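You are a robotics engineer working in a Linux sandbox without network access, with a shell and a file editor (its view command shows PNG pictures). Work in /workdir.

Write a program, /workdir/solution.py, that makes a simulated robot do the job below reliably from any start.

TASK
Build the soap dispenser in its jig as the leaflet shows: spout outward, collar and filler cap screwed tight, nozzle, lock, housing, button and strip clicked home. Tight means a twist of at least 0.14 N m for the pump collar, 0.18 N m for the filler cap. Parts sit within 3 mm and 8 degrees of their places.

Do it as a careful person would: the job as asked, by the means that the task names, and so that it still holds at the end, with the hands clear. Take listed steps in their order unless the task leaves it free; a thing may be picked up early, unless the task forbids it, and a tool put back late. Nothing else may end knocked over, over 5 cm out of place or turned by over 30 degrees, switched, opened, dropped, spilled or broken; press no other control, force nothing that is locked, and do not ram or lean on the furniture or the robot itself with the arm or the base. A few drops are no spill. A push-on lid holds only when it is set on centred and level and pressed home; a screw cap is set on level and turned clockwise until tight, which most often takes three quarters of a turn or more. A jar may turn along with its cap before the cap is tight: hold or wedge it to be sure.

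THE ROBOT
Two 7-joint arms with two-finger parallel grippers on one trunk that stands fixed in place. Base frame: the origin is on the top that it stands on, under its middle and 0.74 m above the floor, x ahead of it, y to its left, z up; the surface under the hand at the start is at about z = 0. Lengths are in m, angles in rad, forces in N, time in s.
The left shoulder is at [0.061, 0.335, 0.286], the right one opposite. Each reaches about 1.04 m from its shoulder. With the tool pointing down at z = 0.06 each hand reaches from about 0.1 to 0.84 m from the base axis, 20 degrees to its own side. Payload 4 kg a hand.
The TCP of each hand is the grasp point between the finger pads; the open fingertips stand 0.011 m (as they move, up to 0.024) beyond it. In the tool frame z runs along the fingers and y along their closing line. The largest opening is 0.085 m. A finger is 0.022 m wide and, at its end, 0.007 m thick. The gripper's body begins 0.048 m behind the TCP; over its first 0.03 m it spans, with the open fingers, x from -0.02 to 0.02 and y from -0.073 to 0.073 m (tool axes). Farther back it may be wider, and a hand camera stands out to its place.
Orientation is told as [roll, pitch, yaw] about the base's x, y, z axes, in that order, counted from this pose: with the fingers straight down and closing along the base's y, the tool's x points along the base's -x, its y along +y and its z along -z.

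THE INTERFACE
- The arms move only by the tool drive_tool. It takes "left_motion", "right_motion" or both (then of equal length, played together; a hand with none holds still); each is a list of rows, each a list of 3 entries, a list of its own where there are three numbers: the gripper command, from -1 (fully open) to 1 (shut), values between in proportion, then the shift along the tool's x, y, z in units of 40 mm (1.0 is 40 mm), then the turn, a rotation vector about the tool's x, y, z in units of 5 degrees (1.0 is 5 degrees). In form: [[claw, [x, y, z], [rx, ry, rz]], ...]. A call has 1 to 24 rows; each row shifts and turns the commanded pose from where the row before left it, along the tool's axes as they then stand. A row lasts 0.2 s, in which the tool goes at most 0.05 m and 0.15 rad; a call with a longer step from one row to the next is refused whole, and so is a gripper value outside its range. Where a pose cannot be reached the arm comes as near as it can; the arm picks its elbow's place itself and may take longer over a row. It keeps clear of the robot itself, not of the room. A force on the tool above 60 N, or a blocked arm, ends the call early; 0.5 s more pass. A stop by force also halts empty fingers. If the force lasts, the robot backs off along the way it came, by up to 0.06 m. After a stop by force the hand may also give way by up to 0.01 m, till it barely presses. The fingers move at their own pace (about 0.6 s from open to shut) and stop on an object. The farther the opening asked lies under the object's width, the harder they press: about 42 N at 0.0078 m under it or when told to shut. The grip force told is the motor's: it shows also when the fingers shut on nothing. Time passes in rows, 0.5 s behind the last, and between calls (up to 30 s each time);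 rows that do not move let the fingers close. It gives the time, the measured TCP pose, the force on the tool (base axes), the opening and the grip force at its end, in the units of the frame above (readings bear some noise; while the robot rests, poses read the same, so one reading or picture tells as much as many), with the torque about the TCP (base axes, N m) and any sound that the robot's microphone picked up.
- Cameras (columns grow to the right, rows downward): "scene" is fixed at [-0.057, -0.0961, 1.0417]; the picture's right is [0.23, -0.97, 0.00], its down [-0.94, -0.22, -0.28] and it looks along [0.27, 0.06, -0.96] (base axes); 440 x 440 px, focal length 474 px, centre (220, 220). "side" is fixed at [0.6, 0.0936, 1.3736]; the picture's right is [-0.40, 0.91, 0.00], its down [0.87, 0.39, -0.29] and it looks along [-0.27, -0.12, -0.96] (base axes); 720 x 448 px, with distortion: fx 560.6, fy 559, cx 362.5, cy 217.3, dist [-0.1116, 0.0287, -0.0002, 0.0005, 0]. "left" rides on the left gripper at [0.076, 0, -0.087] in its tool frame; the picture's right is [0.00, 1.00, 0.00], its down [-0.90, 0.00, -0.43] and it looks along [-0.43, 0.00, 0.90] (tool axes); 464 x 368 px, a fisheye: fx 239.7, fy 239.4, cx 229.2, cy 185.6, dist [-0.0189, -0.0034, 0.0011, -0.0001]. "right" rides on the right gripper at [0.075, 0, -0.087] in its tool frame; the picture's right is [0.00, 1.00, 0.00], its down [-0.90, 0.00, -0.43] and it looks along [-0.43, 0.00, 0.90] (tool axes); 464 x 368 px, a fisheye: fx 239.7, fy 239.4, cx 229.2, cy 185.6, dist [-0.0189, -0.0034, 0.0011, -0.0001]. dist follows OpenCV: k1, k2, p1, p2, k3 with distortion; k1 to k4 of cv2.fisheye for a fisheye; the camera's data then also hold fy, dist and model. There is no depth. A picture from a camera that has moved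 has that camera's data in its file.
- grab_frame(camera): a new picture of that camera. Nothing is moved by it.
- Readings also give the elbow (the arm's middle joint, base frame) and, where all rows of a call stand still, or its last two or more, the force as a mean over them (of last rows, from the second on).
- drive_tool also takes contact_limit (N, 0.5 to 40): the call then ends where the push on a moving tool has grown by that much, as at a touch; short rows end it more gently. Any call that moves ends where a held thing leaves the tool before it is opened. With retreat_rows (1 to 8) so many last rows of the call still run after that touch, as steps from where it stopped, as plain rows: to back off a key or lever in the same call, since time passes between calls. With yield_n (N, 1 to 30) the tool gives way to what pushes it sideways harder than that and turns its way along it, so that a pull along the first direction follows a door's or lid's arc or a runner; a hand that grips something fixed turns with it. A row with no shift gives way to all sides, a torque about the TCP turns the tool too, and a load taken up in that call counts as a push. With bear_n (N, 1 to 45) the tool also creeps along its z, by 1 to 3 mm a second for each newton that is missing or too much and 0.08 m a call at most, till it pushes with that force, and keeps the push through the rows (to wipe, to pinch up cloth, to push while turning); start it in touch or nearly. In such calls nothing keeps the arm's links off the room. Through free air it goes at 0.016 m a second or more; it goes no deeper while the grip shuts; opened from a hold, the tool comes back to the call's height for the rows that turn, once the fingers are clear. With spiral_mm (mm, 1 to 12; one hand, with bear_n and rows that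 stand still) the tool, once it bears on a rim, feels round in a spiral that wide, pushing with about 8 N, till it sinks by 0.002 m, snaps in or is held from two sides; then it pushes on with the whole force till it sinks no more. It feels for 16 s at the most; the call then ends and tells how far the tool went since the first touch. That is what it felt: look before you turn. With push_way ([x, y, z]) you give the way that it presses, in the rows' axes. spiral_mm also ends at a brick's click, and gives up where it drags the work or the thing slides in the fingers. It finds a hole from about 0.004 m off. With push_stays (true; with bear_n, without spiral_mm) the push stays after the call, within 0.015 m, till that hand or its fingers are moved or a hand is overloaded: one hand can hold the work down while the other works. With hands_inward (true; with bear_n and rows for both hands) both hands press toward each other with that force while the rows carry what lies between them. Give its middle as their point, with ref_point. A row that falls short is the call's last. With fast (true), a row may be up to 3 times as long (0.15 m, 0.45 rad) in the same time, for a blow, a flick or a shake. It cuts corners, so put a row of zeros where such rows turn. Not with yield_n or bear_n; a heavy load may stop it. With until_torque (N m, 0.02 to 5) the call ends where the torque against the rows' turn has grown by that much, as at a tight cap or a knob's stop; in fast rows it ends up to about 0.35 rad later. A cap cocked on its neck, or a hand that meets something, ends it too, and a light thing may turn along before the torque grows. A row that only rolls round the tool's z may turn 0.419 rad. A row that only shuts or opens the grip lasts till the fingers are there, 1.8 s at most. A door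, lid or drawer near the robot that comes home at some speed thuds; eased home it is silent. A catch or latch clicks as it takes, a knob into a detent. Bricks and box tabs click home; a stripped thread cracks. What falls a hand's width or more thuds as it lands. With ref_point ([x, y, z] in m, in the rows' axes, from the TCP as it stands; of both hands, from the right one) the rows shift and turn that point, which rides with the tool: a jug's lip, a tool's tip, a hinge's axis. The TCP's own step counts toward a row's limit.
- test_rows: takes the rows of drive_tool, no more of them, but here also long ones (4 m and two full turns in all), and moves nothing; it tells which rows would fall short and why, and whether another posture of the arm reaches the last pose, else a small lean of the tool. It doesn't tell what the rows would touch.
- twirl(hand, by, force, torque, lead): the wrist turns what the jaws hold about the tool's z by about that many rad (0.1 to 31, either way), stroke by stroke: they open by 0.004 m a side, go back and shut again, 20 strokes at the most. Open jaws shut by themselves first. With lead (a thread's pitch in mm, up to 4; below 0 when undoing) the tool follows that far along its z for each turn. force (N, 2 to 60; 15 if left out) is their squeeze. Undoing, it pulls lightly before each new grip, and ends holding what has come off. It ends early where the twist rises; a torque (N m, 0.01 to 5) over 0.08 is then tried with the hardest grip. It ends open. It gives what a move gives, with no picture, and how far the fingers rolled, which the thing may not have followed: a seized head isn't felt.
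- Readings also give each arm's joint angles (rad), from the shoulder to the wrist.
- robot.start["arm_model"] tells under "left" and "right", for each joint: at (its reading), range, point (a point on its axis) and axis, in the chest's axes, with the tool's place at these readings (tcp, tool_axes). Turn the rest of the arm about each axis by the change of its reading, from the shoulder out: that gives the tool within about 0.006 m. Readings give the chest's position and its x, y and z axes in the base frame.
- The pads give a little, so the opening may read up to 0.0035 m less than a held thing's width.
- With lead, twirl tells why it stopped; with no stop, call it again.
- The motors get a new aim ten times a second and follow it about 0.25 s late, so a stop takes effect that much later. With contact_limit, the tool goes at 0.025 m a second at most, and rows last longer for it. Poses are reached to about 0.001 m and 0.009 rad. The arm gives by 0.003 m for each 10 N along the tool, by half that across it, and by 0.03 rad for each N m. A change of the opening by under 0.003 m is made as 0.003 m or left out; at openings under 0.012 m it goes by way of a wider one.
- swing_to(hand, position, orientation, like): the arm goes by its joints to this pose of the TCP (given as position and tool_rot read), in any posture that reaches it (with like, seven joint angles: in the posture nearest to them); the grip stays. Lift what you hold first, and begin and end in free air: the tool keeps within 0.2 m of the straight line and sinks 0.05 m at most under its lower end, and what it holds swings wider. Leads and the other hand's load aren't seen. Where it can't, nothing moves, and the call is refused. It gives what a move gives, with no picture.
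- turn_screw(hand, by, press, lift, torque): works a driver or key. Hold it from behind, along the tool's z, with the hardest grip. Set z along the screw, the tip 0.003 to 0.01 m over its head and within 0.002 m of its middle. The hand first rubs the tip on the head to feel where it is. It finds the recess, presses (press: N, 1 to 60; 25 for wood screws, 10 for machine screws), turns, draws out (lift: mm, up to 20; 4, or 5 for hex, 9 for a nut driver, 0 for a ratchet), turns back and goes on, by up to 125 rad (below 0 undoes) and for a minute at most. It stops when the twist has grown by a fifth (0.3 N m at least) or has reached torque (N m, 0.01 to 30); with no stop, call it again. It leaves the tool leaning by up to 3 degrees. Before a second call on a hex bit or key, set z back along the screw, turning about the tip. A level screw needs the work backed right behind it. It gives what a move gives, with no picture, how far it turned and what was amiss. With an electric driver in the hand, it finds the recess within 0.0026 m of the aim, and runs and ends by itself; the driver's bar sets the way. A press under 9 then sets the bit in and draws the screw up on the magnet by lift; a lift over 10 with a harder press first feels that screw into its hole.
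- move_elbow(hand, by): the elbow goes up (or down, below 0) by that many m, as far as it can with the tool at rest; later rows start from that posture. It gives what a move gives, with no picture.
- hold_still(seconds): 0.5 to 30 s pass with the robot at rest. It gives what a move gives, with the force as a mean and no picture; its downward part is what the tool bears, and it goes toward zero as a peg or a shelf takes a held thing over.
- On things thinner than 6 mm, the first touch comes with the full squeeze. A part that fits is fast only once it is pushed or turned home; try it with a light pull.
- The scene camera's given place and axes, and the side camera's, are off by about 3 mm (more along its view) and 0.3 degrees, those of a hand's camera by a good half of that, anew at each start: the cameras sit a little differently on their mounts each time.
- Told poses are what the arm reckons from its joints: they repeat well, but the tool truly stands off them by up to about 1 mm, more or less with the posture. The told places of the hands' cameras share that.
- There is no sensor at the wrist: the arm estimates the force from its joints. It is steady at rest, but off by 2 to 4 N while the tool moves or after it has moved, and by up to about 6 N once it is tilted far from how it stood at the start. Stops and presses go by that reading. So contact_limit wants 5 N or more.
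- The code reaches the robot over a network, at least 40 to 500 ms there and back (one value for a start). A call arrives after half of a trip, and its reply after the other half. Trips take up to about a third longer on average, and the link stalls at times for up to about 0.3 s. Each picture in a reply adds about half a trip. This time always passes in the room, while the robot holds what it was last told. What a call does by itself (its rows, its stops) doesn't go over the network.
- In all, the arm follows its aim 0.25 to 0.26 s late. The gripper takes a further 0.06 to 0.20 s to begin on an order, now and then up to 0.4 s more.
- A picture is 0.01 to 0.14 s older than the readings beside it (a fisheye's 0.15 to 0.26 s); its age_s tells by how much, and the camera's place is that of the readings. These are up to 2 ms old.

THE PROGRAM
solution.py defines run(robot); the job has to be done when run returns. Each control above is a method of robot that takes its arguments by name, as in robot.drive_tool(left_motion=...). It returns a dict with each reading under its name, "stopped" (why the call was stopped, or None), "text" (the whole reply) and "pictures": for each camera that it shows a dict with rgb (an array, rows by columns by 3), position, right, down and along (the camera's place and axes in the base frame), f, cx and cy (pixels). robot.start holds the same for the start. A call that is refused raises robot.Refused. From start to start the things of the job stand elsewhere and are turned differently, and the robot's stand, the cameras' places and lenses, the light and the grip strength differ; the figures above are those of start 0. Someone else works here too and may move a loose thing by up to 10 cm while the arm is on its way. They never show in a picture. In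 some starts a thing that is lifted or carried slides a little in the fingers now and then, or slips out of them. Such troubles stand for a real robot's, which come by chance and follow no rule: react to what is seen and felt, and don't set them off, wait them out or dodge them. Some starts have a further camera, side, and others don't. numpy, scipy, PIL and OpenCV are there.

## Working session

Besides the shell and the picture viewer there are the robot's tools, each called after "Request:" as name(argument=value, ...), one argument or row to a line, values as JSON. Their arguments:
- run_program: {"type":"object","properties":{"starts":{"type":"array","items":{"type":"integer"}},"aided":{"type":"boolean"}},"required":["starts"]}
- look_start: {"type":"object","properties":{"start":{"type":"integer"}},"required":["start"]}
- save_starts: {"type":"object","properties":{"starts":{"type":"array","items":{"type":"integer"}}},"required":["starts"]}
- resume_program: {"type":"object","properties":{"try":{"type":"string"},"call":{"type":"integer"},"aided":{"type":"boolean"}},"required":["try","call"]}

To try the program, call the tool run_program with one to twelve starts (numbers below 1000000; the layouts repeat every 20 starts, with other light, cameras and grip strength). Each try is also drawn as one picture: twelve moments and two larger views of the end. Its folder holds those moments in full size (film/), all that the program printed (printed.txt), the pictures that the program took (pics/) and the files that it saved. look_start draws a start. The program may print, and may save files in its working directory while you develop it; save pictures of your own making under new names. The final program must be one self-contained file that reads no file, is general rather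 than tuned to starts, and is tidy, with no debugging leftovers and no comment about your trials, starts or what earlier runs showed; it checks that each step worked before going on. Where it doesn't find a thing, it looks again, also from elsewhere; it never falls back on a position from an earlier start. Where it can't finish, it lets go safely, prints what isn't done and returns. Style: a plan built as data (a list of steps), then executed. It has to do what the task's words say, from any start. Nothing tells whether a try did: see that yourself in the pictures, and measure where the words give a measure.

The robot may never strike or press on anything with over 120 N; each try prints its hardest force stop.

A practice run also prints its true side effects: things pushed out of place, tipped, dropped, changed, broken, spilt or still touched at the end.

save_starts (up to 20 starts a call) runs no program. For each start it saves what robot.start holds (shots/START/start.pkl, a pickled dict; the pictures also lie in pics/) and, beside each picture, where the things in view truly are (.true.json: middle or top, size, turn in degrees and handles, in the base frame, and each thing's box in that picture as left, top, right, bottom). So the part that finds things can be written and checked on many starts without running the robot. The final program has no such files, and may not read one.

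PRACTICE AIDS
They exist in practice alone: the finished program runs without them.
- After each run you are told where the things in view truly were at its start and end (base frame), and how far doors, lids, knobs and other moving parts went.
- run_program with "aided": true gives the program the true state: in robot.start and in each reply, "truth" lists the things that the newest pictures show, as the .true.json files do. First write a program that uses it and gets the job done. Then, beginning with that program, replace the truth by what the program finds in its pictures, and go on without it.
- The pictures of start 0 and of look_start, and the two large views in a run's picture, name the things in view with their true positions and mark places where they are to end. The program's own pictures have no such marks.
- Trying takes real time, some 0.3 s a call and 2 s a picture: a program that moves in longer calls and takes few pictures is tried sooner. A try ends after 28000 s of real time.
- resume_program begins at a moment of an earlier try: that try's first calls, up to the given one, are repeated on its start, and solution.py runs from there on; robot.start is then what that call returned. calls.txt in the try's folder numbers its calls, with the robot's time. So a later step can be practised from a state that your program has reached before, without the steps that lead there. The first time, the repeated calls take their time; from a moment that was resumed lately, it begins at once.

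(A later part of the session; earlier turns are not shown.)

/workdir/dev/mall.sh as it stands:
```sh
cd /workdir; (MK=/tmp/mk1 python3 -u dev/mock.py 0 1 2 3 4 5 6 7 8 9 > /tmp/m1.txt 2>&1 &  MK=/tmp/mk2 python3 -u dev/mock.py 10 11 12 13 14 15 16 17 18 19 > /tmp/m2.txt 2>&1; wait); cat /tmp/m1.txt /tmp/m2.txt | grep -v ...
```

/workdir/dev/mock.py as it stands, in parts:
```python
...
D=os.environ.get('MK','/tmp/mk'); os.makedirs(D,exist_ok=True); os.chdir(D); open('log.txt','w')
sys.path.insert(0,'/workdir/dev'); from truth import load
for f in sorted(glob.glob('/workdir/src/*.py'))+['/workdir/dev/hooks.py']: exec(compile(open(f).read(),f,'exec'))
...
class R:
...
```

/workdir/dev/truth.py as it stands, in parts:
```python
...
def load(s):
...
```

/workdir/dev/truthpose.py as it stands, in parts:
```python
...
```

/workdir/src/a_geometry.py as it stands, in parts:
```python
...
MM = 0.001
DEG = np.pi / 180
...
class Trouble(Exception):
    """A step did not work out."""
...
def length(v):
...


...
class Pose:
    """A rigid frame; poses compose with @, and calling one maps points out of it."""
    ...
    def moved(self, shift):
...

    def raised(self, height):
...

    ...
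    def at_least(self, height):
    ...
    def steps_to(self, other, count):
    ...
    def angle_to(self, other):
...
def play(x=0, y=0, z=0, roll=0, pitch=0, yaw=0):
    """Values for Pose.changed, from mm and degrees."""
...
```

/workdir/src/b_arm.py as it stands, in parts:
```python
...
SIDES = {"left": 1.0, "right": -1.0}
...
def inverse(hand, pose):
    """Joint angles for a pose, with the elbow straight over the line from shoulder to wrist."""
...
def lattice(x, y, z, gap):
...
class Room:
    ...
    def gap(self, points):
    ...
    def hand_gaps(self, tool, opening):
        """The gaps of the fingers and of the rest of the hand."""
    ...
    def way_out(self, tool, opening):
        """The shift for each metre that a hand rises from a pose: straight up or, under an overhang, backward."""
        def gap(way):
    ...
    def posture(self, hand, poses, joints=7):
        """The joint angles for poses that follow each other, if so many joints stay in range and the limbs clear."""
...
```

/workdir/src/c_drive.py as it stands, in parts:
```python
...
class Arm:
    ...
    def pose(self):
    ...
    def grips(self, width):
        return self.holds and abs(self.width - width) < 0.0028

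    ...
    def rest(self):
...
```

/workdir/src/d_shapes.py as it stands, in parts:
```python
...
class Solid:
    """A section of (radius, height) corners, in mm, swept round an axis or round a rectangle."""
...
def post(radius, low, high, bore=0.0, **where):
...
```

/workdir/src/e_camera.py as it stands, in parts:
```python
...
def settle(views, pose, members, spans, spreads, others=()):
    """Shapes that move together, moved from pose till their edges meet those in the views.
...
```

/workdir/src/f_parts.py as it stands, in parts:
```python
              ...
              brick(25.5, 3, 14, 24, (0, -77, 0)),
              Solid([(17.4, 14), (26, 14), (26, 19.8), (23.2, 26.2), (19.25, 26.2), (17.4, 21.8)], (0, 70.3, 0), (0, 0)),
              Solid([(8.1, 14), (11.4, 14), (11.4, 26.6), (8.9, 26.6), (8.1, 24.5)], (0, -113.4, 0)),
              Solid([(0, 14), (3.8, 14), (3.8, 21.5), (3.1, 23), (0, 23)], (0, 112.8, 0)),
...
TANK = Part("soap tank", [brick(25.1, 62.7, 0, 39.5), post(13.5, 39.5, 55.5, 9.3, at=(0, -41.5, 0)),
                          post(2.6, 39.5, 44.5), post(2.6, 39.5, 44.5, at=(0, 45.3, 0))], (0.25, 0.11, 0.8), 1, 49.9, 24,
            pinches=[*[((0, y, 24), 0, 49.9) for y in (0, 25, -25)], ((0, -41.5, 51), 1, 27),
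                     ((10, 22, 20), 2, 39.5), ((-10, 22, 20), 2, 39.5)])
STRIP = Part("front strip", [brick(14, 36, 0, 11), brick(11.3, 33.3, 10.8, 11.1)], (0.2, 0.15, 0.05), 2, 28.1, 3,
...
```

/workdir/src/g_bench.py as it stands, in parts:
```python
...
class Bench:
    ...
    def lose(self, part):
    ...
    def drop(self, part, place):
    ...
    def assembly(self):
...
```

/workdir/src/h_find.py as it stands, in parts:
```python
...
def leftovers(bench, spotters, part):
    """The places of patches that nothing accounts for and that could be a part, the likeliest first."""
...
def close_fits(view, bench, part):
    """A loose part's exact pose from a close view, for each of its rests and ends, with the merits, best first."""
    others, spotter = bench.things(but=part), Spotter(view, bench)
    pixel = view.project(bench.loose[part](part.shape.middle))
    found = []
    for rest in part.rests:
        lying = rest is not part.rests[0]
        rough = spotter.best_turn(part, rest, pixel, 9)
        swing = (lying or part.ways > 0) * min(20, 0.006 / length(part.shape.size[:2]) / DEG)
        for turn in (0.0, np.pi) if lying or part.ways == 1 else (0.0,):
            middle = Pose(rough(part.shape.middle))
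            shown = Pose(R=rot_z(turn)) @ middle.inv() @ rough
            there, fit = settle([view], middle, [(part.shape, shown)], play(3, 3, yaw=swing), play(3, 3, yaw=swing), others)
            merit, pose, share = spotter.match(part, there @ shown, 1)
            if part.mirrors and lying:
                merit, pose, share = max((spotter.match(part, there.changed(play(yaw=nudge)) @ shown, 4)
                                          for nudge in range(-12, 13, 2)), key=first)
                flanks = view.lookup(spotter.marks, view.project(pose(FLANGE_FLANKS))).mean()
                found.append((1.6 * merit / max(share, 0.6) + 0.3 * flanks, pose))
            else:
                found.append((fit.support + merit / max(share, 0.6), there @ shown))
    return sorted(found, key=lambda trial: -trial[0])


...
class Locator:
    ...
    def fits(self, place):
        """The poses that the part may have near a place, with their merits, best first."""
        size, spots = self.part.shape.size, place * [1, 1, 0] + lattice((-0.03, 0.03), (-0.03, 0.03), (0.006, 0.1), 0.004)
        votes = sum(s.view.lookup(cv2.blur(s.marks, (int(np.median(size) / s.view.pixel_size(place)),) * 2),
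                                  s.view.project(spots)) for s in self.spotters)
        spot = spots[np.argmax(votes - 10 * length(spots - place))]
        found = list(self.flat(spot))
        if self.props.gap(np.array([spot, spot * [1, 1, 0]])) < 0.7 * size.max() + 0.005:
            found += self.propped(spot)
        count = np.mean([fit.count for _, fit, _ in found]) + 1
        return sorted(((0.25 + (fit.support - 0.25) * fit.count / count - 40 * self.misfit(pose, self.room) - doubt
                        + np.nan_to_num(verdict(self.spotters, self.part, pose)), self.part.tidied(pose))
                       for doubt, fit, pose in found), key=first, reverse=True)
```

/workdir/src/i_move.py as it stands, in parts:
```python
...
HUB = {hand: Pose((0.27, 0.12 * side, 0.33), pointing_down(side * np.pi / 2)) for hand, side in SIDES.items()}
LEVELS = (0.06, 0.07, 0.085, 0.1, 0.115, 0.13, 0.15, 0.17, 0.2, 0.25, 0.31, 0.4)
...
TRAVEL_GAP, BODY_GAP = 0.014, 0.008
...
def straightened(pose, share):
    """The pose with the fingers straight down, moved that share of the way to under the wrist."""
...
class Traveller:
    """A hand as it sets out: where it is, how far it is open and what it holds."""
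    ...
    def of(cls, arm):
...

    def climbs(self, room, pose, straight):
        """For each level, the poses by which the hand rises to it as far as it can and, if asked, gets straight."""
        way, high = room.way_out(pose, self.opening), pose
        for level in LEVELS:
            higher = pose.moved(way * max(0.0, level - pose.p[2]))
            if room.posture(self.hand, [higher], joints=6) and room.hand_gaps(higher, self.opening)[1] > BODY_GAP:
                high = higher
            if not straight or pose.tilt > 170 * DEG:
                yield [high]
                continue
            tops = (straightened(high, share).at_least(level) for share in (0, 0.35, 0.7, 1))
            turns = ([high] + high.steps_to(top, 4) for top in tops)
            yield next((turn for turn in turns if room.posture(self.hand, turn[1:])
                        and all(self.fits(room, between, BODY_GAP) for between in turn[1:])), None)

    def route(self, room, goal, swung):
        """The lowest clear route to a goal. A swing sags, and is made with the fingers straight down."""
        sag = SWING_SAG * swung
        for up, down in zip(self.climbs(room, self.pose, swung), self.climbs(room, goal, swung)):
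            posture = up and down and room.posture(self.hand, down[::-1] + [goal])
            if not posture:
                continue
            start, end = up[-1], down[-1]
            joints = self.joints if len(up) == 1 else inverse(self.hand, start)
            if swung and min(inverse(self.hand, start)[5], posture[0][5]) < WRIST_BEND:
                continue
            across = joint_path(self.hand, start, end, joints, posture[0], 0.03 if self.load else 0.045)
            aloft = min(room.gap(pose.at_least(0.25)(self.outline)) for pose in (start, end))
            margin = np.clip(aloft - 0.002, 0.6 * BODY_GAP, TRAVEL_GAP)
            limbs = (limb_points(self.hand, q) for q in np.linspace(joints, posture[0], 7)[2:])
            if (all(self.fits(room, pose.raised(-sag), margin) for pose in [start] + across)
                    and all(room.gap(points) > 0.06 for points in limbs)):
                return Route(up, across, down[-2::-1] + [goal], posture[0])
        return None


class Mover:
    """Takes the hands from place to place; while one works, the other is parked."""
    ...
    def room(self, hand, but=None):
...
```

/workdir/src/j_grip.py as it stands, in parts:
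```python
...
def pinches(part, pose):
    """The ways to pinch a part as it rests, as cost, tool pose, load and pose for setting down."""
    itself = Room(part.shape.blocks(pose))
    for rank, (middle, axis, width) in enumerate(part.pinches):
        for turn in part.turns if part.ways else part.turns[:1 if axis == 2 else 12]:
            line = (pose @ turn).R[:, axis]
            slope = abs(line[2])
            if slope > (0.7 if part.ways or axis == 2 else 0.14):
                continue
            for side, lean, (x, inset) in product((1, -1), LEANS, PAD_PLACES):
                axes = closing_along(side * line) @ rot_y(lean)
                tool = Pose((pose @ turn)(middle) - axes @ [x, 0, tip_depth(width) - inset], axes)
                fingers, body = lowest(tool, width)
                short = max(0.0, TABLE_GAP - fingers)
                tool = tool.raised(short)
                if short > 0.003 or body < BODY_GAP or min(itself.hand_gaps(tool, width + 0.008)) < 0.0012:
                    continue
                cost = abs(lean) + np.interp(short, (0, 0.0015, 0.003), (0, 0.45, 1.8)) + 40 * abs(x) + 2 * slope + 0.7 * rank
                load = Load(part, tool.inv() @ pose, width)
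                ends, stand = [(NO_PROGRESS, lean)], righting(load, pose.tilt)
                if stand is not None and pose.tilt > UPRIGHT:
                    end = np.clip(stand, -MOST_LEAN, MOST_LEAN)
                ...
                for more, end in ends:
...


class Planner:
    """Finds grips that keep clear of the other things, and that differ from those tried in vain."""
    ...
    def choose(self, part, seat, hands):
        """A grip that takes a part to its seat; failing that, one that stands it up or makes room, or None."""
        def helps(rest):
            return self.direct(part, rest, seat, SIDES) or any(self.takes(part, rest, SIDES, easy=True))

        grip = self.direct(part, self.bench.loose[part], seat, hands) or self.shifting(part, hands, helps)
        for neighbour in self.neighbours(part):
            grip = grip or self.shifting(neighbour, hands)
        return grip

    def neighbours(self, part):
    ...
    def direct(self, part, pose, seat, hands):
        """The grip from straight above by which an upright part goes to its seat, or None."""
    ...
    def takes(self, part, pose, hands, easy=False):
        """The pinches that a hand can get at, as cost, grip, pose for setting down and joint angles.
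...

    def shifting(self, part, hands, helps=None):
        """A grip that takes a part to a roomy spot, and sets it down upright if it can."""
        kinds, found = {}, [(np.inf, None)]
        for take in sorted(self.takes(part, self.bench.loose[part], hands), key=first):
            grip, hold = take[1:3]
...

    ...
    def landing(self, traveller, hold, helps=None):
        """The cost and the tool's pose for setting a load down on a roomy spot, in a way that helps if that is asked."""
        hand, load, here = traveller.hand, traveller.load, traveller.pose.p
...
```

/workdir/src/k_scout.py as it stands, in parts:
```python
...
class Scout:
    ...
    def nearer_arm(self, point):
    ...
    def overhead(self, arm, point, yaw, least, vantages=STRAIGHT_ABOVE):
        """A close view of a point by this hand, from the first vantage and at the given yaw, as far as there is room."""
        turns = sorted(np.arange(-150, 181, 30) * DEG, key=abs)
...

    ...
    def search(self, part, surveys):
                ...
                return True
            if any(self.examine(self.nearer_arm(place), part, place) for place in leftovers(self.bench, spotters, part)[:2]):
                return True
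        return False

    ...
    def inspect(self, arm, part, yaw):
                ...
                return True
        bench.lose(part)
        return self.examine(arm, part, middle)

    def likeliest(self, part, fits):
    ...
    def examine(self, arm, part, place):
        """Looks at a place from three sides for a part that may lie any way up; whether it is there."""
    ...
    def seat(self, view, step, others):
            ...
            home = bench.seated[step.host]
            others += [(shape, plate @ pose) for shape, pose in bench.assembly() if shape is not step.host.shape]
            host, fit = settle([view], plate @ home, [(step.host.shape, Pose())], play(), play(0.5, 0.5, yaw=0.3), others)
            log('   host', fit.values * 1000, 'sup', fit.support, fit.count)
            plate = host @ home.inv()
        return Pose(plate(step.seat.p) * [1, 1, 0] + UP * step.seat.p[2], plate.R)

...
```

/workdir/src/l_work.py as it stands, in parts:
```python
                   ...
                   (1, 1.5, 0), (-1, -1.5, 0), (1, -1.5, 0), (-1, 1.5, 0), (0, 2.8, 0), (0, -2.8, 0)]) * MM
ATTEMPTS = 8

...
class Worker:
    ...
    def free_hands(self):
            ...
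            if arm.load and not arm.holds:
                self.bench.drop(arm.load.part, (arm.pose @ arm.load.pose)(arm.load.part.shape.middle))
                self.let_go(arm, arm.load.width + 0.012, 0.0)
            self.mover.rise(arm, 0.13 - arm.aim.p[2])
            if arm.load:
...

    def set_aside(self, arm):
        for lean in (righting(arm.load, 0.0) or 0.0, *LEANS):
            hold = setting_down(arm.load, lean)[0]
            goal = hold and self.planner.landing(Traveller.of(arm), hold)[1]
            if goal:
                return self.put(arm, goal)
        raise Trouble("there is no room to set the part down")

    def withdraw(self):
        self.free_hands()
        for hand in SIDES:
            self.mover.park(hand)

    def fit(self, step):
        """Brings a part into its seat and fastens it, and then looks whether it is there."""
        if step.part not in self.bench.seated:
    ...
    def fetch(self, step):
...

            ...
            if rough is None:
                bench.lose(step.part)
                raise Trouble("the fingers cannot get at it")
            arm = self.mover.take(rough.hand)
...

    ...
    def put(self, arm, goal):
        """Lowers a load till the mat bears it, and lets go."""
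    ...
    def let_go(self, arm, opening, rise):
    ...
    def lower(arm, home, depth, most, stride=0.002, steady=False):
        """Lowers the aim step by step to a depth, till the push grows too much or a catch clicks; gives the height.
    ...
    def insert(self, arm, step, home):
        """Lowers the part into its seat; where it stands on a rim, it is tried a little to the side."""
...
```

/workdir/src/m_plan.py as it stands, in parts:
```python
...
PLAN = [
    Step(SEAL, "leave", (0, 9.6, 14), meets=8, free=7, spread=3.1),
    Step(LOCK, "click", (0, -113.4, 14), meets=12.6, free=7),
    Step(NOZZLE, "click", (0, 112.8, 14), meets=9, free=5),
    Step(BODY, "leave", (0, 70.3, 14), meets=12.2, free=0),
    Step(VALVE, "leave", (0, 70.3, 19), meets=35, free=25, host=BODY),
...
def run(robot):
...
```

```bash
cd /workdir; export OMP_NUM_THREADS=1 OPENBLAS_NUM_THREADS=1; python3 - <<'E'
import sys; sys.path.insert(0,'/workdir/dev'); from ed import *
sub('c_drive','abs(self.width - width) < 0.0028','abs(self.width - width) < max(0.0028, 0.085 * width)')
sub('l_work','ATTEMPTS = 8','ATTEMPTS = 12')
sub('k_scout','''        bench.lose(part)
        return self.examine(arm, part, middle)
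''','''        return self.review(arm, part)

    def review(self, arm, part):
        """Forgets a loose part's pose and takes it anew; whether the part is there."""
        self.bench.lose(part)
        return self.examine(arm, part, self.bench.astray[part])
''')
sub('l_work','''                bench.lose(step.part)
                raise Trouble("the fingers cannot get at it")''','''                scout.review(scout.nearer_arm(bench.loose[step.part].p), step.part)
                raise Trouble("the fingers cannot get at it")''')
sub('l_work','''    def set_aside(self, arm):
''','''    def set_aside(self, arm):
        """Sets a load down on a roomy spot or, if there is none, gently on whatever lies below it."""
''')
sub('l_work','''                return self.put(arm, goal)
        raise Trouble("there is no room to set the part down")
''','''                self.put(arm, goal)
                return
        self.lower(arm, arm.aim, -arm.aim.p[2], 3.5)
        self.abandon(arm, 0.08)

    def abandon(self, arm, rise):
        """Opens the hand and notes where its load is to be looked for."""
        self.bench.drop(arm.load.part, (arm.pose @ arm.load.pose)(arm.load.part.shape.middle))
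        self.let_go(arm, arm.load.width + 0.012, rise)
''')
sub('l_work','''                self.bench.drop(arm.load.part, (arm.pose @ arm.load.pose)(arm.load.part.shape.middle))
                self.let_go(arm, arm.load.width + 0.012, 0.0)
''','''                self.abandon(arm, 0.0)
''')
sub('f_parts','''              Solid([(17.4, 14), (26, 14), (26, 19.8), (23.2, 26.2), (19.25, 26.2), (17.4, 21.8)], (0, 70.3, 0), (0, 0)),''',
'''              Solid([(17.4, 14), (26, 14), (26, 19.8), (23.2, 26.2), (19.25, 26.2), (17.4, 21.8)],
                    (0, 70.3, 0), (0, 0)),''')
sub('f_parts','''post(2.6, 39.5, 44.5, at=(0, 45.3, 0))], (0.25, 0.11, 0.8), 1, 49.9, 24,
''','''post(2.6, 39.5, 44.5, at=(0, 45.3, 0))],
            (0.25, 0.11, 0.8), 1, 49.9, 24,
''')
sub('h_find','''        swing = (lying or part.ways > 0) * min(20, 0.006 / length(part.shape.size[:2]) / DEG)
''','''        leeway = play(3, 3, yaw=(lying or part.ways > 0) * min(20, 0.006 / length(part.shape.size[:2]) / DEG))
''')
sub('h_find','play(3, 3, yaw=swing), play(3, 3, yaw=swing), others)','leeway, leeway, others)')
sub('h_find','''        size, spots = self.part.shape.size, place * [1, 1, 0] + lattice((-0.03, 0.03), (-0.03, 0.03), (0.006, 0.1), 0.004)
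''','''        size = self.part.shape.size
        spots = place * [1, 1, 0] + lattice((-0.03, 0.03), (-0.03, 0.03), (0.006, 0.1), 0.004)
''')
sub('j_grip','''                cost = abs(lean) + np.interp(short, (0, 0.0015, 0.003), (0, 0.45, 1.8)) + 40 * abs(x) + 2 * slope + 0.7 * rank
''','''                cost = (0.7 * rank + abs(lean) + 40 * abs(x) + 2 * slope
                        + np.interp(short, (0, 0.0015, 0.003), (0, 0.45, 1.8)))
''')
sub('j_grip',"The cost and the tool's pose for setting a load down on a roomy spot, in a way that helps if that is asked.","The cost and the tool's pose for setting a load down on a roomy spot, in a way that helps if asked.")
sub('k_scout',"A close view of a point by this hand, from the first vantage and at the given yaw, as far as there is room.","A close view of a point: by this hand, from the first vantage and at this yaw, as far as there is room.")
sub('k_scout','''            if any(self.examine(self.nearer_arm(place), part, place) for place in leftovers(self.bench, spotters, part)[:2]):
''','''            places = leftovers(self.bench, spotters, part)[:2]
            if any(self.examine(self.nearer_arm(place), part, place) for place in places):
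''')
sub('k_scout','''            others += [(shape, plate @ pose) for shape, pose in bench.assembly() if shape is not step.host.shape]
            host, fit = settle([view], plate @ home, [(step.host.shape, Pose())], play(), play(0.5, 0.5, yaw=0.3), others)
''','''            others += [(shape, plate @ pose) for shape, pose in bench.assembly() if shape is not step.host.shape]
            host, fit = settle([view], plate @ home, [(step.host.shape, Pose())],
                               play(), play(0.5, 0.5, yaw=0.3), others)
''')
E
sed -n '/^# ------.* shapes/,$p' src/d_shapes.py; cat /tmp/m1.txt /tmp/m2.txt | cut -c1-170 | sed -z 's/ The dispenser is built.\n/ ok/g'
```

```text
# ---------------------------------------------------------------- shapes

CORNERS = np.array([(1, 1), (-1, 1), (-1, -1), (1, -1)])


class Solid:
    """A section of (radius, height) corners, in mm, swept round an axis or round a rectangle."""
    GRAIN = 0.1 * MM

    def __init__(self, section, at=(0, 0, 0), box=None, turn=None):
        self.section = np.array(section, float) * MM
        self.pose = Pose(np.array(at, float) * MM, turn)
        self.box = None if box is None else np.array(box, float) * MM
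        half = self.section[:, 0].max() + (np.zeros(2) if box is None else self.box)
        self.low = np.r_[-half, self.section[:, 1].min()]
        self.high = np.r_[half, self.section[:, 1].max()]

    @cached_property
    def filled(self):
        """The section as a raster, drawn in a little so that the solid does not hide its own surface."""
        cells = np.round((self.section - [0, self.low[2]]) / self.GRAIN).astype(np.int32) + [0, 4]
        cells[cells[:, 0] == 0, 0] = -9
        filled = np.zeros(cells.max(0)[::-1] + 4, np.uint8)
        cv2.fillPoly(filled, [cells], 1)
        return cv2.erode(filled, np.ones((5, 5), np.uint8)) > 0

    def contains(self, points):
        x, y, z = np.moveaxis(points, -1, 0)
        radius = np.hypot(x, y) if self.box is None else np.maximum(abs(x) - self.box[0], abs(y) - self.box[1])
        rows, columns = self.filled.shape
        return self.filled[np.clip((z - self.low[2]) / self.GRAIN + 4.5, 0, rows - 1).astype(int),
                           np.clip(radius / self.GRAIN + 0.5, 0, columns - 1).astype(int)]

    def hides(self, points, eye):
        way = eye - points + 1e-9
        a, b = (self.low - points) / way, (self.high - points) / way
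        enter, leave = np.minimum(a, b).max(1).clip(0, 1), np.maximum(a, b).min(1).clip(0, 1)
        hit = enter < leave
        shares = enter[hit, None] + (leave - enter)[hit, None] * np.linspace(0, 1, 40) ** 1.5
        hit[hit] = self.contains(points[hit, None] + shares[..., None] * way[hit, None]).any(1)
        return hit

    def ring(self, radius, height, count=20):
        if self.box is not None:
            return np.c_[CORNERS * (self.box + radius), np.full(4, height)]
        angles = np.arange(count) * 2 * np.pi / count
        return np.stack([radius * np.cos(angles), radius * np.sin(angles), np.full(count, height)], 1)

    def bands(self):
        """The lower and upper ring of each stretch of the outer wall."""
        return [self.pose([self.ring(*a), self.ring(*b)])
                for a, b in zip(self.section, self.section[1:]) if b[1] > a[1]]

    def blocks(self):
        """A block for each stretch of the outer wall; an open box has one for each of its sides."""
        bore = self.section[:, 0].min()
        for (r, z), (r2, z2) in zip(self.section, self.section[1:]):
            r, middle = max(r, r2), self.pose @ Pose(UP * (z + z2) / 2)
            if z2 <= z:
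                continue
            if self.box is None:
                yield Block(middle, (r, r, (z2 - z) / 2), r)
            elif bore == 0:
                yield Block(middle, (*self.box + r, (z2 - z) / 2))
            else:
                for way, side in product(np.eye(2), (1, -1)):
                    yield Block(middle @ Pose([*side * way * (self.box + (r + bore) / 2), 0]),
                                (*np.where(way, (r - bore) / 2, self.box + r), (z2 - z) / 2))

    def edges(self, eye, gap):
        """Points on the creases, and on the outline as seen from eye, with their directions."""
        found = []

        def line(a, b):
            count = int(length(b - a) / gap + 0.3)
            shares = (np.arange(count)[:, None] + 0.5) / max(count, 1)
            found.append((a + shares * (b - a), np.tile(unit(b - a), (count, 1))))

        for (r, z), (r2, z2) in zip(self.section, np.roll(self.section, -1, 0)):
            if r == 0:
                continue
            if self.box is not None:
                here, there = self.ring(r, z), self.ring(r2, z2)
                for k in range(4):
                    line(here[k], here[k - 1])
                    if z != z2:
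                        line(here[k], there[k])
                continue
            points = self.ring(r, z, max(10, int(2 * np.pi * r / gap)))
            found.append((points, unit(np.cross(UP, points))))
            cosine = (r + (eye[2] - z) * (r2 - r) / (z2 - z)) / length(eye[:2]) if z2 > z else 1.0
            for side in (-1, 1) if abs(cosine) < 1 else ():
                out = rot_z(np.arctan2(eye[1], eye[0]) + side * np.arccos(cosine))[:, 0]
                line(out * r + UP * z, out * r2 + UP * z2)
        return np.vstack([f[0] for f in found]), np.vstack([f[1] for f in found])


def post(radius, low, high, bore=0.0, **where):
    return Solid([(bore, low), (radius, low), (radius, high), (bore, high)], **where)


def brick(half_x, half_y, low, high, at=(0, 0, 0), turn=None):
    least = min(half_x, half_y)
    return post(least, low, high, at=at, box=(half_x - least, half_y - least), turn=turn)


class Shape:
    """Solids that move together."""

    def __init__(self, *solids):
        self.solids = solids
        self.bands = [band for solid in solids for band in solid.bands()]
        self.points = np.vstack([band.reshape(-1, 3) for band in self.bands])
        self.breaks = np.cumsum([band.size // 3 for band in self.bands])[:-1]
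        self.low, self.high = self.points.min(0), self.points.max(0)
        self.middle, self.size = (self.low + self.high) / 2, self.high - self.low

    @cached_property
    def faces(self):
        """Polygons that enclose the shape, with points along their sides, as a fisheye bends them."""
        faces = []
        for band in self.bands:
            low, high = band[:, ::1 + band.shape[1] // 20]
            faces += [low, high] + [np.array([low[k - 1], low[k], high[k], high[k - 1]]) for k in range(len(low))]
        return [np.linspace(face, np.roll(face, -1, 0), 8, False, axis=1).reshape(-1, 3) for face in faces]

    @cached_property
    def undersides(self):
        """The outward directions of the sides on which the shape lies stably."""
        planes = ConvexHull(self.points - self.middle).equations
        normals, heights = planes[:, :3], -planes[:, 3]
        cosines = normals @ normals.T
        supported = heights[:, None] * cosines < heights + 1e-5
        lowest_near = (cosines < 0.94) | (heights[:, None] < heights + 1e-4)
        return normals[(supported & lowest_near).all(1)]

    def blocks(self, pose):
        return [Block(pose @ block.pose, block.half, block.radius) for solid in self.solids for block in solid.blocks()]

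    def hides(self, points, eye):
        frames = [solid.pose.inv() for solid in self.solids]
        return np.any([solid.hides(frame(points), frame(eye)) for solid, frame in zip(self.solids, frames)], 0)

    def edges(self, eye, gap):
        found = [(solid.pose, *solid.edges(solid.pose.inv()(eye), gap)) for solid in self.solids]
        return np.vstack([pose(p) for pose, p, _ in found]), np.vstack([t @ pose.R.T for pose, _, t in found])


def finger_shape(opening):
    """What the hand's own camera sees of the hand, in the tool frame."""
    y, tip = opening / 2 / MM, tip_depth(opening) / MM
    pieces = [(11, 3.6, tip - 38, tip, y + 3.6), (7.5, 3.5, tip - 38, tip - 6, y + 10.2),
              (14, 12, tip - 62, tip - 37, y + 11), (19, 40, tip - 75, tip - 48, y + 37)]
    return Shape(brick(38, 45, -100, -72),
                 *[brick(dx, dy, low, high, (0, side * at, 0)) for dx, dy, low, high, at in pieces for side in (-1, 1)])
== 0 ok   t 903 calls 551 cpu 55 barrel:r L20/58 g15; nozzle:l L35/55 g58; strip:r L35/35 g46
== 1 ok   t 876 calls 545 cpu 57 barrel:r L45/41 g35; nozzle:l L20/20 g13; nozzle:l L45/45 g37
== 2 ok   t 964 calls 580 cpu 78 barrel:r L35/51 g21; nozzle:l L35/55 g16; body:r L35/35 g23; collar:l L35/35 g60
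== 3 ok   t 955 calls 579 cpu 48 seal:r L35/35 g30; barrel:r L10/58 g20; nozzle:r L35/55 g25; valve:r g5; button:l L35/35 g29
== 4 == 10 ok   t 886 calls 546 cpu 50 barrel:r L20/58 g38; nozzle:l L20/20 g103; nozzle:r L35/55 g56
== 11 ok   t 960 calls 598 cpu 51 barrel:l L20/58 g13; nozzle:l L35/35 g43; nozzle:r L20/58 g18; tank:r L35/35 g53; cap:r L20/20 g16
== 12 ok   t 973 calls 606 cpu 79 barrel:l L20/58 g93; nozzle:l L45/45 g7; button:l L20/20 g49; tank:l L10/10 g59; cap:l L35/35 g35
== 13 
```

```bash
cd /workdir; ps aux | grep -E "mock|python" | grep -v grep | cut -c1-150; sleep 240; cat /tmp/m1.txt /tmp/m2.txt | cut -c1-170 | sed -z 's/ The dispenser is built.\n/ ok/g' | grep -vE "^== (0|1|2|3|10|11|12) "
```

```text
== 4 lock barrel: there is no clear way for the left hand
hands: there is no clear way for the left hand
Not done: lock barrel, soap nozzle, pump body, check valve, pump spring, blue piston, pump collar, pump housing, push button, soap tank, front strip, filler sieve, filler
   t 184 calls 92 cpu 25 barrel:l L20/58 g27
== 5 == 10 ok   t 886 calls 546 cpu 50 barrel:r L20/58 g38; nozzle:l L20/20 g103; nozzle:r L35/55 g56
== 13 ok   t 908 calls 572 cpu 69 barrel:l L0/0 g2; barrel:l L20/58 g19; nozzle:l L35/55 g17; button:l L35/35 g20
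== 14 ok   t 883 calls 545 cpu 47 barrel:l L20/58 g28; nozzle:l L20/58 g56; collar:l g5; button:l L35/35 g13
== 15 ok   t 1063 calls 658 cpu 84 barrel:l L35/51 g40; nozzle:l L10/10 g23; nozzle:l L10/10 g20; nozzle:l L10/10 g20; nozzle:l L10/10 g20; nozzle:l L10/10 g20; nozzle:r L20/58 g
== 16 ok   t 862 calls 523 cpu 34 barrel:l L10/58 g16; nozzle:l L20/58 g10
== 17 
```

```bash
cd /workdir; export OMP_NUM_THREADS=1 OPENBLAS_NUM_THREADS=1; sed -n 36,200p dev/mock.py | cut -c1-220; MK=/tmp/mk3; mkdir -p $MK; MK=$MK timeout 200 python3 -u dev/mock.py 4 >/dev/null 2>&1; tail -8 $MK/log.txt | cut -c1-250
```

```text
        if p is NOZZLE: P=Pose(P(p.shape.middle),P.R@rot_z(0))@Pose(-p.shape.middle)
        loose[p]=P.raised(-P(p.shape.points)[:,2].min())
    return J,L,loose
def bearings(self):
    self.survey(); b=self.bench; b.board,b.leaflet,b.loose=layout(S); b.plate=b.board
    for hand in reversed(SIDES):
        n=len(self.rolled(self.mover.take(hand),CLOSE_HEIGHT,(-10,75,160,245)))
        if n<4: print('rolls',hand,n)
    self.record=self.view_jig(); assert len(self.record)==2
def inspect(self,arm,part,yaw):
    self.overhead(arm,self.bench.loose[part](part.shape.middle),yaw,0.11); return True
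Scout.get_bearings=bearings; Scout.inspect=inspect; Arm.look=lambda s:type('V',(),{'tool':s.pose,'opening':s.width})
in_hand=lambda v,l,a,b:(l,1); spun=lambda v,b,l:l
Scout.seat=lambda s,v,st,o:s.bench.plate@st.seat; Scout.in_place=lambda *a:True
Scout.search=lambda *a,**k:False
_press=Worker.press
def press(s,arm,home): arm.clicked=True
Worker.press=press
_pick=Worker.pick
def pick(s,arm,grip):
    W[0]=grip.load.width; p=grip.load.part; room=s.mover.room(arm.hand,p)
    g=min(room.hand_gaps(grip.tool,grip.opening)[0],room.hand_gaps(grip.tool,W[0])[0])
    if grip.landing or g<0.006: OUT.append('%s:%s%s g%.0f'%(p.name.split()[1],arm.hand[0],' L%.0f/%.0f'%(np.arccos(-grip.tool.R[2,2])/DEG,np.arccos(-grip.landing.R[2,2])/DEG) if grip.landing else '',g/MM))
    _pick(s,arm,grip)
Worker.pick=pick
if __name__=='__main__':
  for S in map(int,sys.argv[1:]):
    try: layout(S)
    except KeyError: continue
    OUT=[]; t0=time.time(); r=R(S); NOW['n']=0; print('==',S,end=' '); run(r); print('   t %.0f calls %d cpu %.0f'%(r.r['t'],NOW['n'],time.time()-t0),'; '.join(OUT))
64/0/143 travel left swing 1 27 1 z 0.16 0.115 [ 0.403 -0.068  0.11 ] 64.0 0.0 [ 0.61  0.46  0.    1.77  0.    0.91 -2.18] [0.86 0.7  0.   1.5  0.   0.95 1.16]
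66/0/147 pick lock barrel left moving [ 0.381 -0.113  0.028] 64.0 20.0 0.0357 0.0197
68/0/148 travel left rows 1 3 1 z 0.11 0.0905 [ 0.381 -0.113  0.09 ] 64.0 20.0 [0.86 0.7  0.   1.5  0.   0.93 1.16] [ 0.76  0.73  0.    1.61 -0.5   0.76  1.62]
71/0/154    width 0.0197 0.0197 20.0 [0. 0. 0.]
72/0/155 travel left swing 5 6 5 z 0.115 0.115 [ 0.523 -0.053  0.056] 60.0 58.0 [ 0.76  0.8   0.    1.64 -0.55  0.67  1.7 ] [0.69 0.85 0.   1.17 0.   1.12 1.4 ]
87/0/179       14:14.0[0.0,-0.0](0,0,0) 12:12.0[0.0,-0.0](0,0,0) 10:10.0[0.0,-0.0](0,0,0) 8:8.0[0.0,-0.0](0,0,0) 6:6.0[0.0,-0.0](0,0,0) 4:4.0[0.0,-0.0](0,0,0) 2:2.0[0.0,-0.0](0,0,0) 0:-0.0[0.0,-0.0](0,0,0) -2:-2.0[0.0,-0.0](0,0,0) -4:-4.0[0.0,-0.0](0
89/0/182 TROUBLE lock barrel there is no clear way for the left hand
92/0/184 TROUBLE hands there is no clear way for the left hand
```

```bash
cd /workdir; export OMP_NUM_THREADS=1 OPENBLAS_NUM_THREADS=1; cat /tmp/m1.txt /tmp/m2.txt | cut -c1-170 | sed -z 's/ The dispenser is built.\n/ ok/g' | grep -E "^== (5|6|7|8|9|17|18|19) "; cat > /tmp/t4.py <<'E'
import sys; sys.argv=['x']; __name__='m'
exec(open('/workdir/dev/mock.py').read())
S=4; OUT=[]; r=R(S)
_tr=Mover.travel
def travel(self,arm,goal):
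    try: _tr(self,arm,goal)
    except Trouble:
        room,t=self.room(arm.hand),Traveller.of(arm); print(t.pose.p,t.pose.yaw/DEG,t.pose.tilt/DEG,t.opening,room.hand_gaps(t.pose,t.opening),room.way_out(t.pose,t.opening),self.bench.leaflet.p)
        for lv,c in zip(LEVELS,t.climbs(room,t.pose,True)):
            high=t.pose.at_least(lv)
            print(lv,c and (c[-1].p,round(room.gap(c[-1].raised(-0.04)(t.outline))/MM),inverse(arm.hand,c[-1])[5]),[(bool(room.posture(arm.hand,high.steps_to(top,4))),round(min(room.gap(b(t.outline)) for b in high.steps_to(top,4))/MM)) for top in (straightened(high,s).at_least(lv) for s in (0,.35,.7,1))])
        print(t.route(room,HUB[arm.hand],True),t.route(room,HUB[arm.hand],False))
        sys.exit()
Mover.travel=travel
run(r)
E
MK=/tmp/mk3 python3 /tmp/t4.py 2>&1 | cut -c1-220
```

```text
== 5 == 10 ok   t 886 calls 546 cpu 50 barrel:r L20/58 g38; nozzle:l L20/20 g103; nozzle:r L35/55 g56
== 17 
[ 0.52277255 -0.05251832  0.10998021] 59.999999999999915 122.00000000000004 0.0337 [np.float64(0.05679116955947381), np.float64(0.0720322145652184)] [-0.80016726 -1.38593036  1.        ] [0.60201477 0.06130712 0.        
0.06 (array([ 0.52277255, -0.05251832,  0.10998021]), 17, np.float64(1.10706732118099)) [(True, 54), (True, 28), (False, 9), (False, -9)]
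0.07 (array([ 0.52277255, -0.05251832,  0.10998021]), 17, np.float64(1.10706732118099)) [(True, 54), (True, 28), (False, 9), (False, -9)]
0.085 (array([ 0.52277255, -0.05251832,  0.10998021]), 17, np.float64(1.10706732118099)) [(True, 54), (True, 28), (False, 9), (False, -9)]
0.1 (array([ 0.52277255, -0.05251832,  0.10998021]), 17, np.float64(1.10706732118099)) [(True, 54), (True, 28), (False, 9), (False, -9)]
0.115 (array([ 0.51875588, -0.05947539,  0.115     ]), 22, np.float64(1.122033002646731)) [(True, 54), (True, 26), (False, 9), (False, -9)]
0.13 None [(True, 43), (False, 23), (False, -3), (False, -9)]
0.15 None [(True, 34), (False, 15), (False, -7), (False, -9)]
0.17 None [(False, 18), (False, 13), (False, -7), (False, -9)]
0.2 None [(False, 8), (False, -9), (False, -7), (False, -9)]
0.25 None [(False, 8), (False, -9), (False, -10), (False, -15)]
0.31 None [(False, 8), (False, -9), (False, -10), (False, -15)]
0.4 None [(False, 8), (False, -9), (False, -10), (False, -25)]
None Route(up=[<m.Pose object at 0x7f6469adf770>], across=[<m.Pose object at 0x7f6469adf470>, <m.Pose object at 0x7f6469adfcb0>, <m.Pose object at 0x7f6469adf2f0>, <m.Pose object at 0x7f6469adef30>, <m.Pose object at 0x7
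```

```bash
cd /workdir; export OMP_NUM_THREADS=1 OPENBLAS_NUM_THREADS=1; pkill -f dev/mock.py; tail -n 4 /tmp/mk1/log.txt /tmp/mk2/log.txt | cut -c1-200; cat /tmp/m1.txt /tmp/m2.txt | cut -c1-170 | sed -z 's/ The dispenser is built.\n/ ok/g' | grep -E "^== (5|6|7|8|9|17|18|19) "; python3 - <<'E'
import sys; sys.path.insert(0,'/workdir/dev'); from ed import *
cut('i_move','    def climbs(','    def route(','''    def climbs(self, room, pose, straight):
        """For each level, the poses by which the hand rises to it as far as it can and, if asked, gets straight.

        Where there is no room to get straight, it does so lower down.
        """
        way, high, lower = room.way_out(pose, self.opening), pose, None
        for level in LEVELS:
            higher = pose.moved(way * max(0.0, level - pose.p[2]))
            if room.posture(self.hand, [higher], joints=6) and room.hand_gaps(higher, self.opening)[1] > BODY_GAP:
                high = higher
            if not straight or pose.tilt > 170 * DEG:
                yield [high]
                continue
            tops = (straightened(high, share).at_least(level) for share in (0, 0.35, 0.7, 1))
            turns = [[high] + high.steps_to(top, 4) for top in tops]
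            turns += [lower + [lower[-1].at_least(level)]] if lower else []
            turn = next((turn for turn in turns if room.posture(self.hand, turn[1:])
                         and all(self.fits(room, between, BODY_GAP) for between in turn[1:])), None)
            lower = turn or lower
            yield turn

''')
E
cat > /tmp/t5.py <<'E'
import sys; A=sys.argv[1:]; sys.argv=['x']; __name__='m'
exec(open('/workdir/dev/mock.py').read())
S=int(A[0]); OUT=[]; r=R(S); del PLAN[int(A[1]):]
_sh=Planner.shifting
def shifting(self,part,hands,helps=None):
    T=sorted(self.takes(part,self.bench.loose[part],hands),key=first)
    print('takes',part.name,self.bench.loose[part].p.round(2),round(self.bench.loose[part].yaw/DEG),[(round(float(t[0]),1),t[1].hand[0],round(180-t[1].tool.tilt/DEG),round(180-t[2].tilt/DEG)) for t in T[:5]])
    return _sh(self,part,hands,helps)
Planner.shifting=shifting
_ld=Planner.landing
def landing(self,tr,hold,helps=None):
    t0=time.time(); r=_ld(self,tr,hold,helps); print('    landing',tr.hand,round(180-tr.pose.tilt/DEG),round(180-hold.tilt/DEG),round(r[0],1),r[1] and r[1].p.round(2),'%.1fs'%(time.time()-t0)); return r
Planner.landing=landing
run(r)
E
(MK=/tmp/mk3 timeout 300 python3 /tmp/t5.py 4 2 2>&1 | tail -3 | cut -c1-200) & MK=/tmp/mk1 timeout 300 python3 /tmp/t5.py 15 3 2>&1 | cut -c1-200 | sed -n '/nozzle/,$p' | head -24; wait
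```

```text
==> /tmp/mk1/log.txt <==
76/0/159 travel right rows 1 4 1 z 0.085 0.085 [ 0.266 -0.01   0.058] -90.0 0.0 [ 0.75  0.59  0.    1.96 -0.    0.59  0.82] [1.   0.5  0.   2.04 0.   0.6  0.57]
79/0/163    again [0. 0. 0.] pose [0. 0. 0.] 
83/0/168       11:11.0[0.0,0.0](0,0,0) 8:8.0[0.0,0.0](0,0,0) 5:5.0[0.0,0.0](0,0,0) 4:4.0[0.0,0.0](0,0,0) 
87/0/171 travel right rows 1 2 1 z 0.088 0.16 [ 0.266 -0.02   0.16 ] -90.0 0.0 [ 1.    0.5   0.    2.04 -0.    0.61  0.57] [0.98 0.34 0.   1.97 0.   0.83 0.59]

==> /tmp/mk2/log.txt <==
108/0/209    again [0. 0. 0.] pose [ 0. -0.  0.] 
113/0/216       16:15.6[0.0,-0.0](0,0,0) 13:12.6[0.0,-0.0](0,0,0) 10:9.6[0.0,-0.0](0,0,0) 7:6.6[0.0,-0.0](0,0,0) 4:4.0[0.0,-0.0](0,0,0) 
117/0/220 travel left rows 1 3 1 z 0.1052 0.16 [0.366 0.03  0.16 ] 90.0 0.0 [ 0.93  0.69  0.    1.55 -0.    0.9   0.64] [0.78 0.45 0.   1.79 0.   0.9  0.8 ]
121/0/229 travel left rows 1 4 1 z 0.16 0.11 [0.4   0.161 0.11 ] -86.0 0.0 [ 0.78  0.45  0.    1.79  0.    0.9  -2.35] [ 0.46  0.45  0.    2.02  0.    0.68 -2.1 ]
== 5 ok   t 1269 calls 813 cpu 353 seal:l L10/10 g12; barrel:l L20/58 g11; nozzle:l L20/20 g29; nozzle:l L0/0 g33; nozzle:l L0/0 g13; nozzle:r L35/55 g14; collar:l L35/35 g51; h
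== 6 == 10 ok   t 886 calls 546 cpu 50 barrel:r L20/58 g38; nozzle:l L20/20 g103; nozzle:r L35/55 g56
== 17 ok   t 841 calls 520 cpu 196 barrel:l L20/58 g37; nozzle:l L45/45 g80
== 18 
    landing left 20 58 2.1 [ 0.52 -0.05  0.04] 1.8s
    landing left 20 58 2.1 [ 0.52 -0.05  0.04] 1.6s
The dispenser is built.
takes soap nozzle [0.32 0.28 0.01] -31 [(8.3, 'l', 10, 10), (8.4, 'l', 10, 10), (8.6, 'l', 20, 20), (8.7, 'l', 0, 0), (8.7, 'l', 0, 0)]
    landing left 10 10 0.4 [0.35 0.32 0.03] 0.9s
takes soap nozzle [0.32 0.28 0.01] -31 [(8.3, 'l', 10, 10), (8.4, 'l', 10, 10), (8.6, 'l', 20, 20), (8.7, 'l', 0, 0), (8.7, 'l', 0, 0)]
    landing left 10 10 0.4 [0.35 0.32 0.03] 0.9s
takes soap nozzle [0.36 0.31 0.01] 0 [(4.0, 'r', 20, 58), (9.0, 'l', 10, 10), (9.0, 'l', 10, 10), (9.0, 'l', 0, 0), (9.0, 'l', 0, 0)]
    landing right 20 58 7.0 [0.5  0.38 0.02] 3.2s
    landing left 10 10 0.1 [0.35 0.31 0.03] 0.9s
takes soap nozzle [0.36 0.31 0.01] 0 [(9.0, 'l', 10, 10), (9.0, 'l', 10, 10), (9.0, 'l', 0, 0), (9.0, 'l', 0, 0), (9.1, 'l', 10, 10)]
    landing left 10 10 0.1 [0.35 0.31 0.03] 1.0s
takes soap nozzle [0.36 0.31 0.01] 0 [(4.0, 'r', 20, 58), (9.0, 'l', 10, 10), (9.0, 'l', 0, 0), (9.1, 'l', 10, 10), (9.1, 'l', 10, 10)]
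    landing right 20 58 7.0 [0.5  0.38 0.02] 3.5s
    landing left 10 10 0.1 [0.35 0.31 0.03] 0.9s
takes soap nozzle [0.36 0.31 0.01] 0 [(9.0, 'l', 10, 10), (9.0, 'l', 0, 0), (9.1, 'l', 10, 10), (9.1, 'l', 10, 10), (9.1, 'l', 10, 10)]
    landing left 10 10 0.1 [0.35 0.31 0.03] 0.9s
takes soap nozzle [0.36 0.31 0.01] 0 [(4.0, 'r', 20, 58), (9.1, 'l', 10, 10), (9.1, 'l', 10, 10), (9.2, 'l', 10, 10), (9.2, 'l', 10, 10)]
    landing right 20 58 7.0 [0.5  0.38 0.02] 3.4s
    landing left 10 10 0.1 [0.35 0.32 0.03] 1.1s
takes soap nozzle [0.36 0.31 0.01] 0 [(9.1, 'l', 10, 10), (9.1, 'l', 10, 10), (9.2, 'l', 10, 10), (9.2, 'l', 10, 10), (9.3, 'l', 20, 20)]
    landing left 10 10 0.1 [0.35 0.32 0.03] 0.9s
takes soap nozzle [0.36 0.31 0.01] 0 [(4.0, 'r', 20, 58), (9.1, 'l', 10, 10), (9.2, 'l', 10, 10), (9.3, 'l', 20, 20), (9.5, 'l', 10, 10)]
    landing right 20 58 7.0 [0.5  0.38 0.02] 3.2s
    landing left 10 10 0.1 [0.35 0.32 0.03] 0.8s
takes soap nozzle [0.36 0.31 0.01] 0 [(9.1, 'l', 10, 10), (9.2, 'l', 10, 10), (9.3, 'l', 20, 20), (9.5, 'l', 10, 10), (9.5, 'l', 35, 35)]
    landing left 10 10 0.1 [0.35 0.32 0.03] 0.9s
```

```bash
cd /workdir; export OMP_NUM_THREADS=1 OPENBLAS_NUM_THREADS=1; python3 - <<'E'
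import sys; sys.path.insert(0,'/workdir/dev'); from ed import *
cut('j_grip','        def helps(rest):','        for neighbour in','''        def helps(rest):
            changed = length(rest.p - pose.p) > 0.04 or rest.angle_to(pose) > 0.3
            return changed and (self.direct(part, rest, seat, SIDES) or any(self.takes(part, rest, SIDES, easy=True)))

        pose = self.bench.loose[part]
        grip = (self.direct(part, pose, seat, hands) or self.shifting(part, hands, helps, easy=True)
                or self.shifting(part, hands, helps))
''')
sub('j_grip','def shifting(self, part, hands, helps=None):','def shifting(self, part, hands, helps=None, easy=False):')
sub('j_grip','self.takes(part, self.bench.loose[part], hands), key=first)','self.takes(part, self.bench.loose[part], hands, easy), key=first)')
E
sed -i 's/def shifting(self,part,hands,helps=None):/def shifting(self,part,hands,helps=None,easy=False):/; s/return _sh(self,part,hands,helps)/return _sh(self,part,hands,helps,easy)/; s/self.bench.loose\[part\],hands),key/self.bench.loose[part],hands,easy),key/' /tmp/t5.py
(MK=/tmp/mk3 timeout 400 python3 /tmp/t5.py 5 3 > /tmp/o5.txt 2>&1 ) & MK=/tmp/mk1 timeout 400 python3 /tmp/t5.py 17 3 > /tmp/o17.txt 2>&1; wait; for f in /tmp/o5.txt /tmp/o17.txt; do cut -c1-170 $f | uniq -c | head -36; done
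```

```text
      1 takes tank seal [0.11 0.13 0.  ] 173 []
      1 takes tank seal [0.11 0.13 0.  ] 173 [(8.5, 'l', 10, 10), (8.6, 'l', 20, 20), (8.6, 'l', 20, 20), (8.6, 'l', 10, 10), (8.8, 'l', 20, 20)]
      1     landing left 10 10 1.5 [0.38 0.16 0.03] 1.9s
      1 takes tank seal [0.11 0.13 0.  ] 173 []
      1 takes tank seal [0.11 0.13 0.  ] 173 [(8.5, 'l', 10, 10), (8.6, 'l', 20, 20), (8.6, 'l', 20, 20), (8.6, 'l', 10, 10), (8.8, 'l', 20, 20)]
      1     landing left 10 10 1.5 [0.38 0.16 0.03] 2.0s
      1 takes lock barrel [ 0.13 -0.06  0.01] 21 [(2.8, 'l', 20, 58), (2.9, 'r', 20, 58), (3.7, 'l', 20, 58), (3.7, 'l', 20, 58), (3.8, 'r', 20, 58)]
      1     landing left 20 58 4.7 [0.42 0.2  0.02] 1.2s
      1     landing right 20 58 7.5 [0.52 0.34 0.02] 2.4s
      1 takes lock barrel [ 0.13 -0.06  0.01] 21 [(2.8, 'l', 20, 58), (3.7, 'l', 20, 58), (3.7, 'l', 20, 58)]
      1     landing left 20 58 4.7 [0.42 0.2  0.02] 1.2s
      1 takes soap nozzle [0.17 0.14 0.01] -38 []
      1 takes soap nozzle [0.17 0.14 0.01] -38 [(8.6, 'l', 20, 20), (8.8, 'l', 10, 10), (8.9, 'r', 0, 0), (8.9, 'r', 0, 0), (9.2, 'r', 0, 0)]
      1     landing left 20 20 1.1 [0.35 0.24 0.03] 1.4s
      1 takes soap nozzle [0.17 0.14 0.01] -38 []
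      1 takes soap nozzle [0.17 0.14 0.01] -38 [(8.6, 'l', 20, 20), (8.8, 'l', 10, 10), (9.3, 'l', 20, 20), (10.0, 'l', 35, 35)]
      1     landing left 20 20 1.1 [0.35 0.24 0.03] 1.2s
      1 takes soap nozzle [0.35 0.22 0.01] -60 [(3.6, 'r', 20, 58)]
      1     landing right 20 58 7.4 [0.52 0.33 0.02] 0.8s
      1 takes soap nozzle [0.35 0.22 0.01] -60 [(3.3, 'r', 20, 58)]
      1     landing right 20 58 7.1 [0.52 0.33 0.02] 0.8s
      1 The dispenser is built.
      1 takes lock barrel [ 0.54 -0.13  0.01] -141 [(1.5, 'l', 35, 51), (1.5, 'l', 35, 51), (1.5, 'l', 20, 58), (1.5, 'l', 20, 58), (1.6, 'l', 35, 51)]
      1     landing left 35 51 2.7 [0.53 0.2  0.04] 2.4s
      1     landing left 35 51 2.3 [ 0.48 -0.1   0.04] 1.9s
      1     landing left 20 58 2.8 [0.53 0.31 0.04] 2.4s
      1     landing left 20 58 2.2 [ 0.48 -0.11  0.04] 2.2s
      1     landing left 45 41 2.1 [ 0.45 -0.11  0.04] 2.1s
      1     landing right 20 58 2.2 [ 0.51 -0.21  0.04] 2.0s
      1     landing right 20 58 2.1 [ 0.47 -0.15  0.04] 2.0s
      1 takes lock barrel [ 0.54 -0.13  0.01] -141 [(1.5, 'l', 35, 51), (1.5, 'l', 35, 51), (1.5, 'l', 20, 58), (1.5, 'l', 20, 58), (1.6, 'l', 35, 51)]
      1     landing left 35 51 2.7 [0.53 0.2  0.04] 2.6s
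      1     landing left 35 51 2.3 [ 0.48 -0.1   0.04] 2.2s
      1     landing left 20 58 2.8 [0.53 0.31 0.04] 2.5s
      1     landing left 20 58 2.2 [ 0.48 -0.11  0.04] 2.0s
      1     landing left 45 41 2.1 [ 0.45 -0.11  0.04] 1.9s
      1 takes soap nozzle [0.59 0.37 0.01] -89 [(0.9, 'l', 35, 55), (1.1, 'l', 45, 45), (1.1, 'l', 45, 45), (1.9, 'l', 20, 58), (2.6, 'l', 20, 58)]
      1     landing left 35 55 3.2 [0.54 0.26 0.02] 1.5s
      1     landing left 45 45 2.3 [0.54 0.26 0.03] 0.9s
      1     landing left 45 45 2.3 [0.56 0.38 0.03] 1.2s
      1 takes soap nozzle [0.59 0.37 0.01] -89 [(0.9, 'l', 35, 55), (1.1, 'l', 45, 45), (1.1, 'l', 45, 45), (1.9, 'l', 20, 58), (2.6, 'l', 20, 58)]
      1     landing left 35 55 3.2 [0.54 0.26 0.02] 1.5s
      1     landing left 45 45 2.3 [0.54 0.26 0.03] 1.3s
      1     landing left 45 45 2.3 [0.56 0.38 0.03] 1.5s
      1 The dispenser is built.
```

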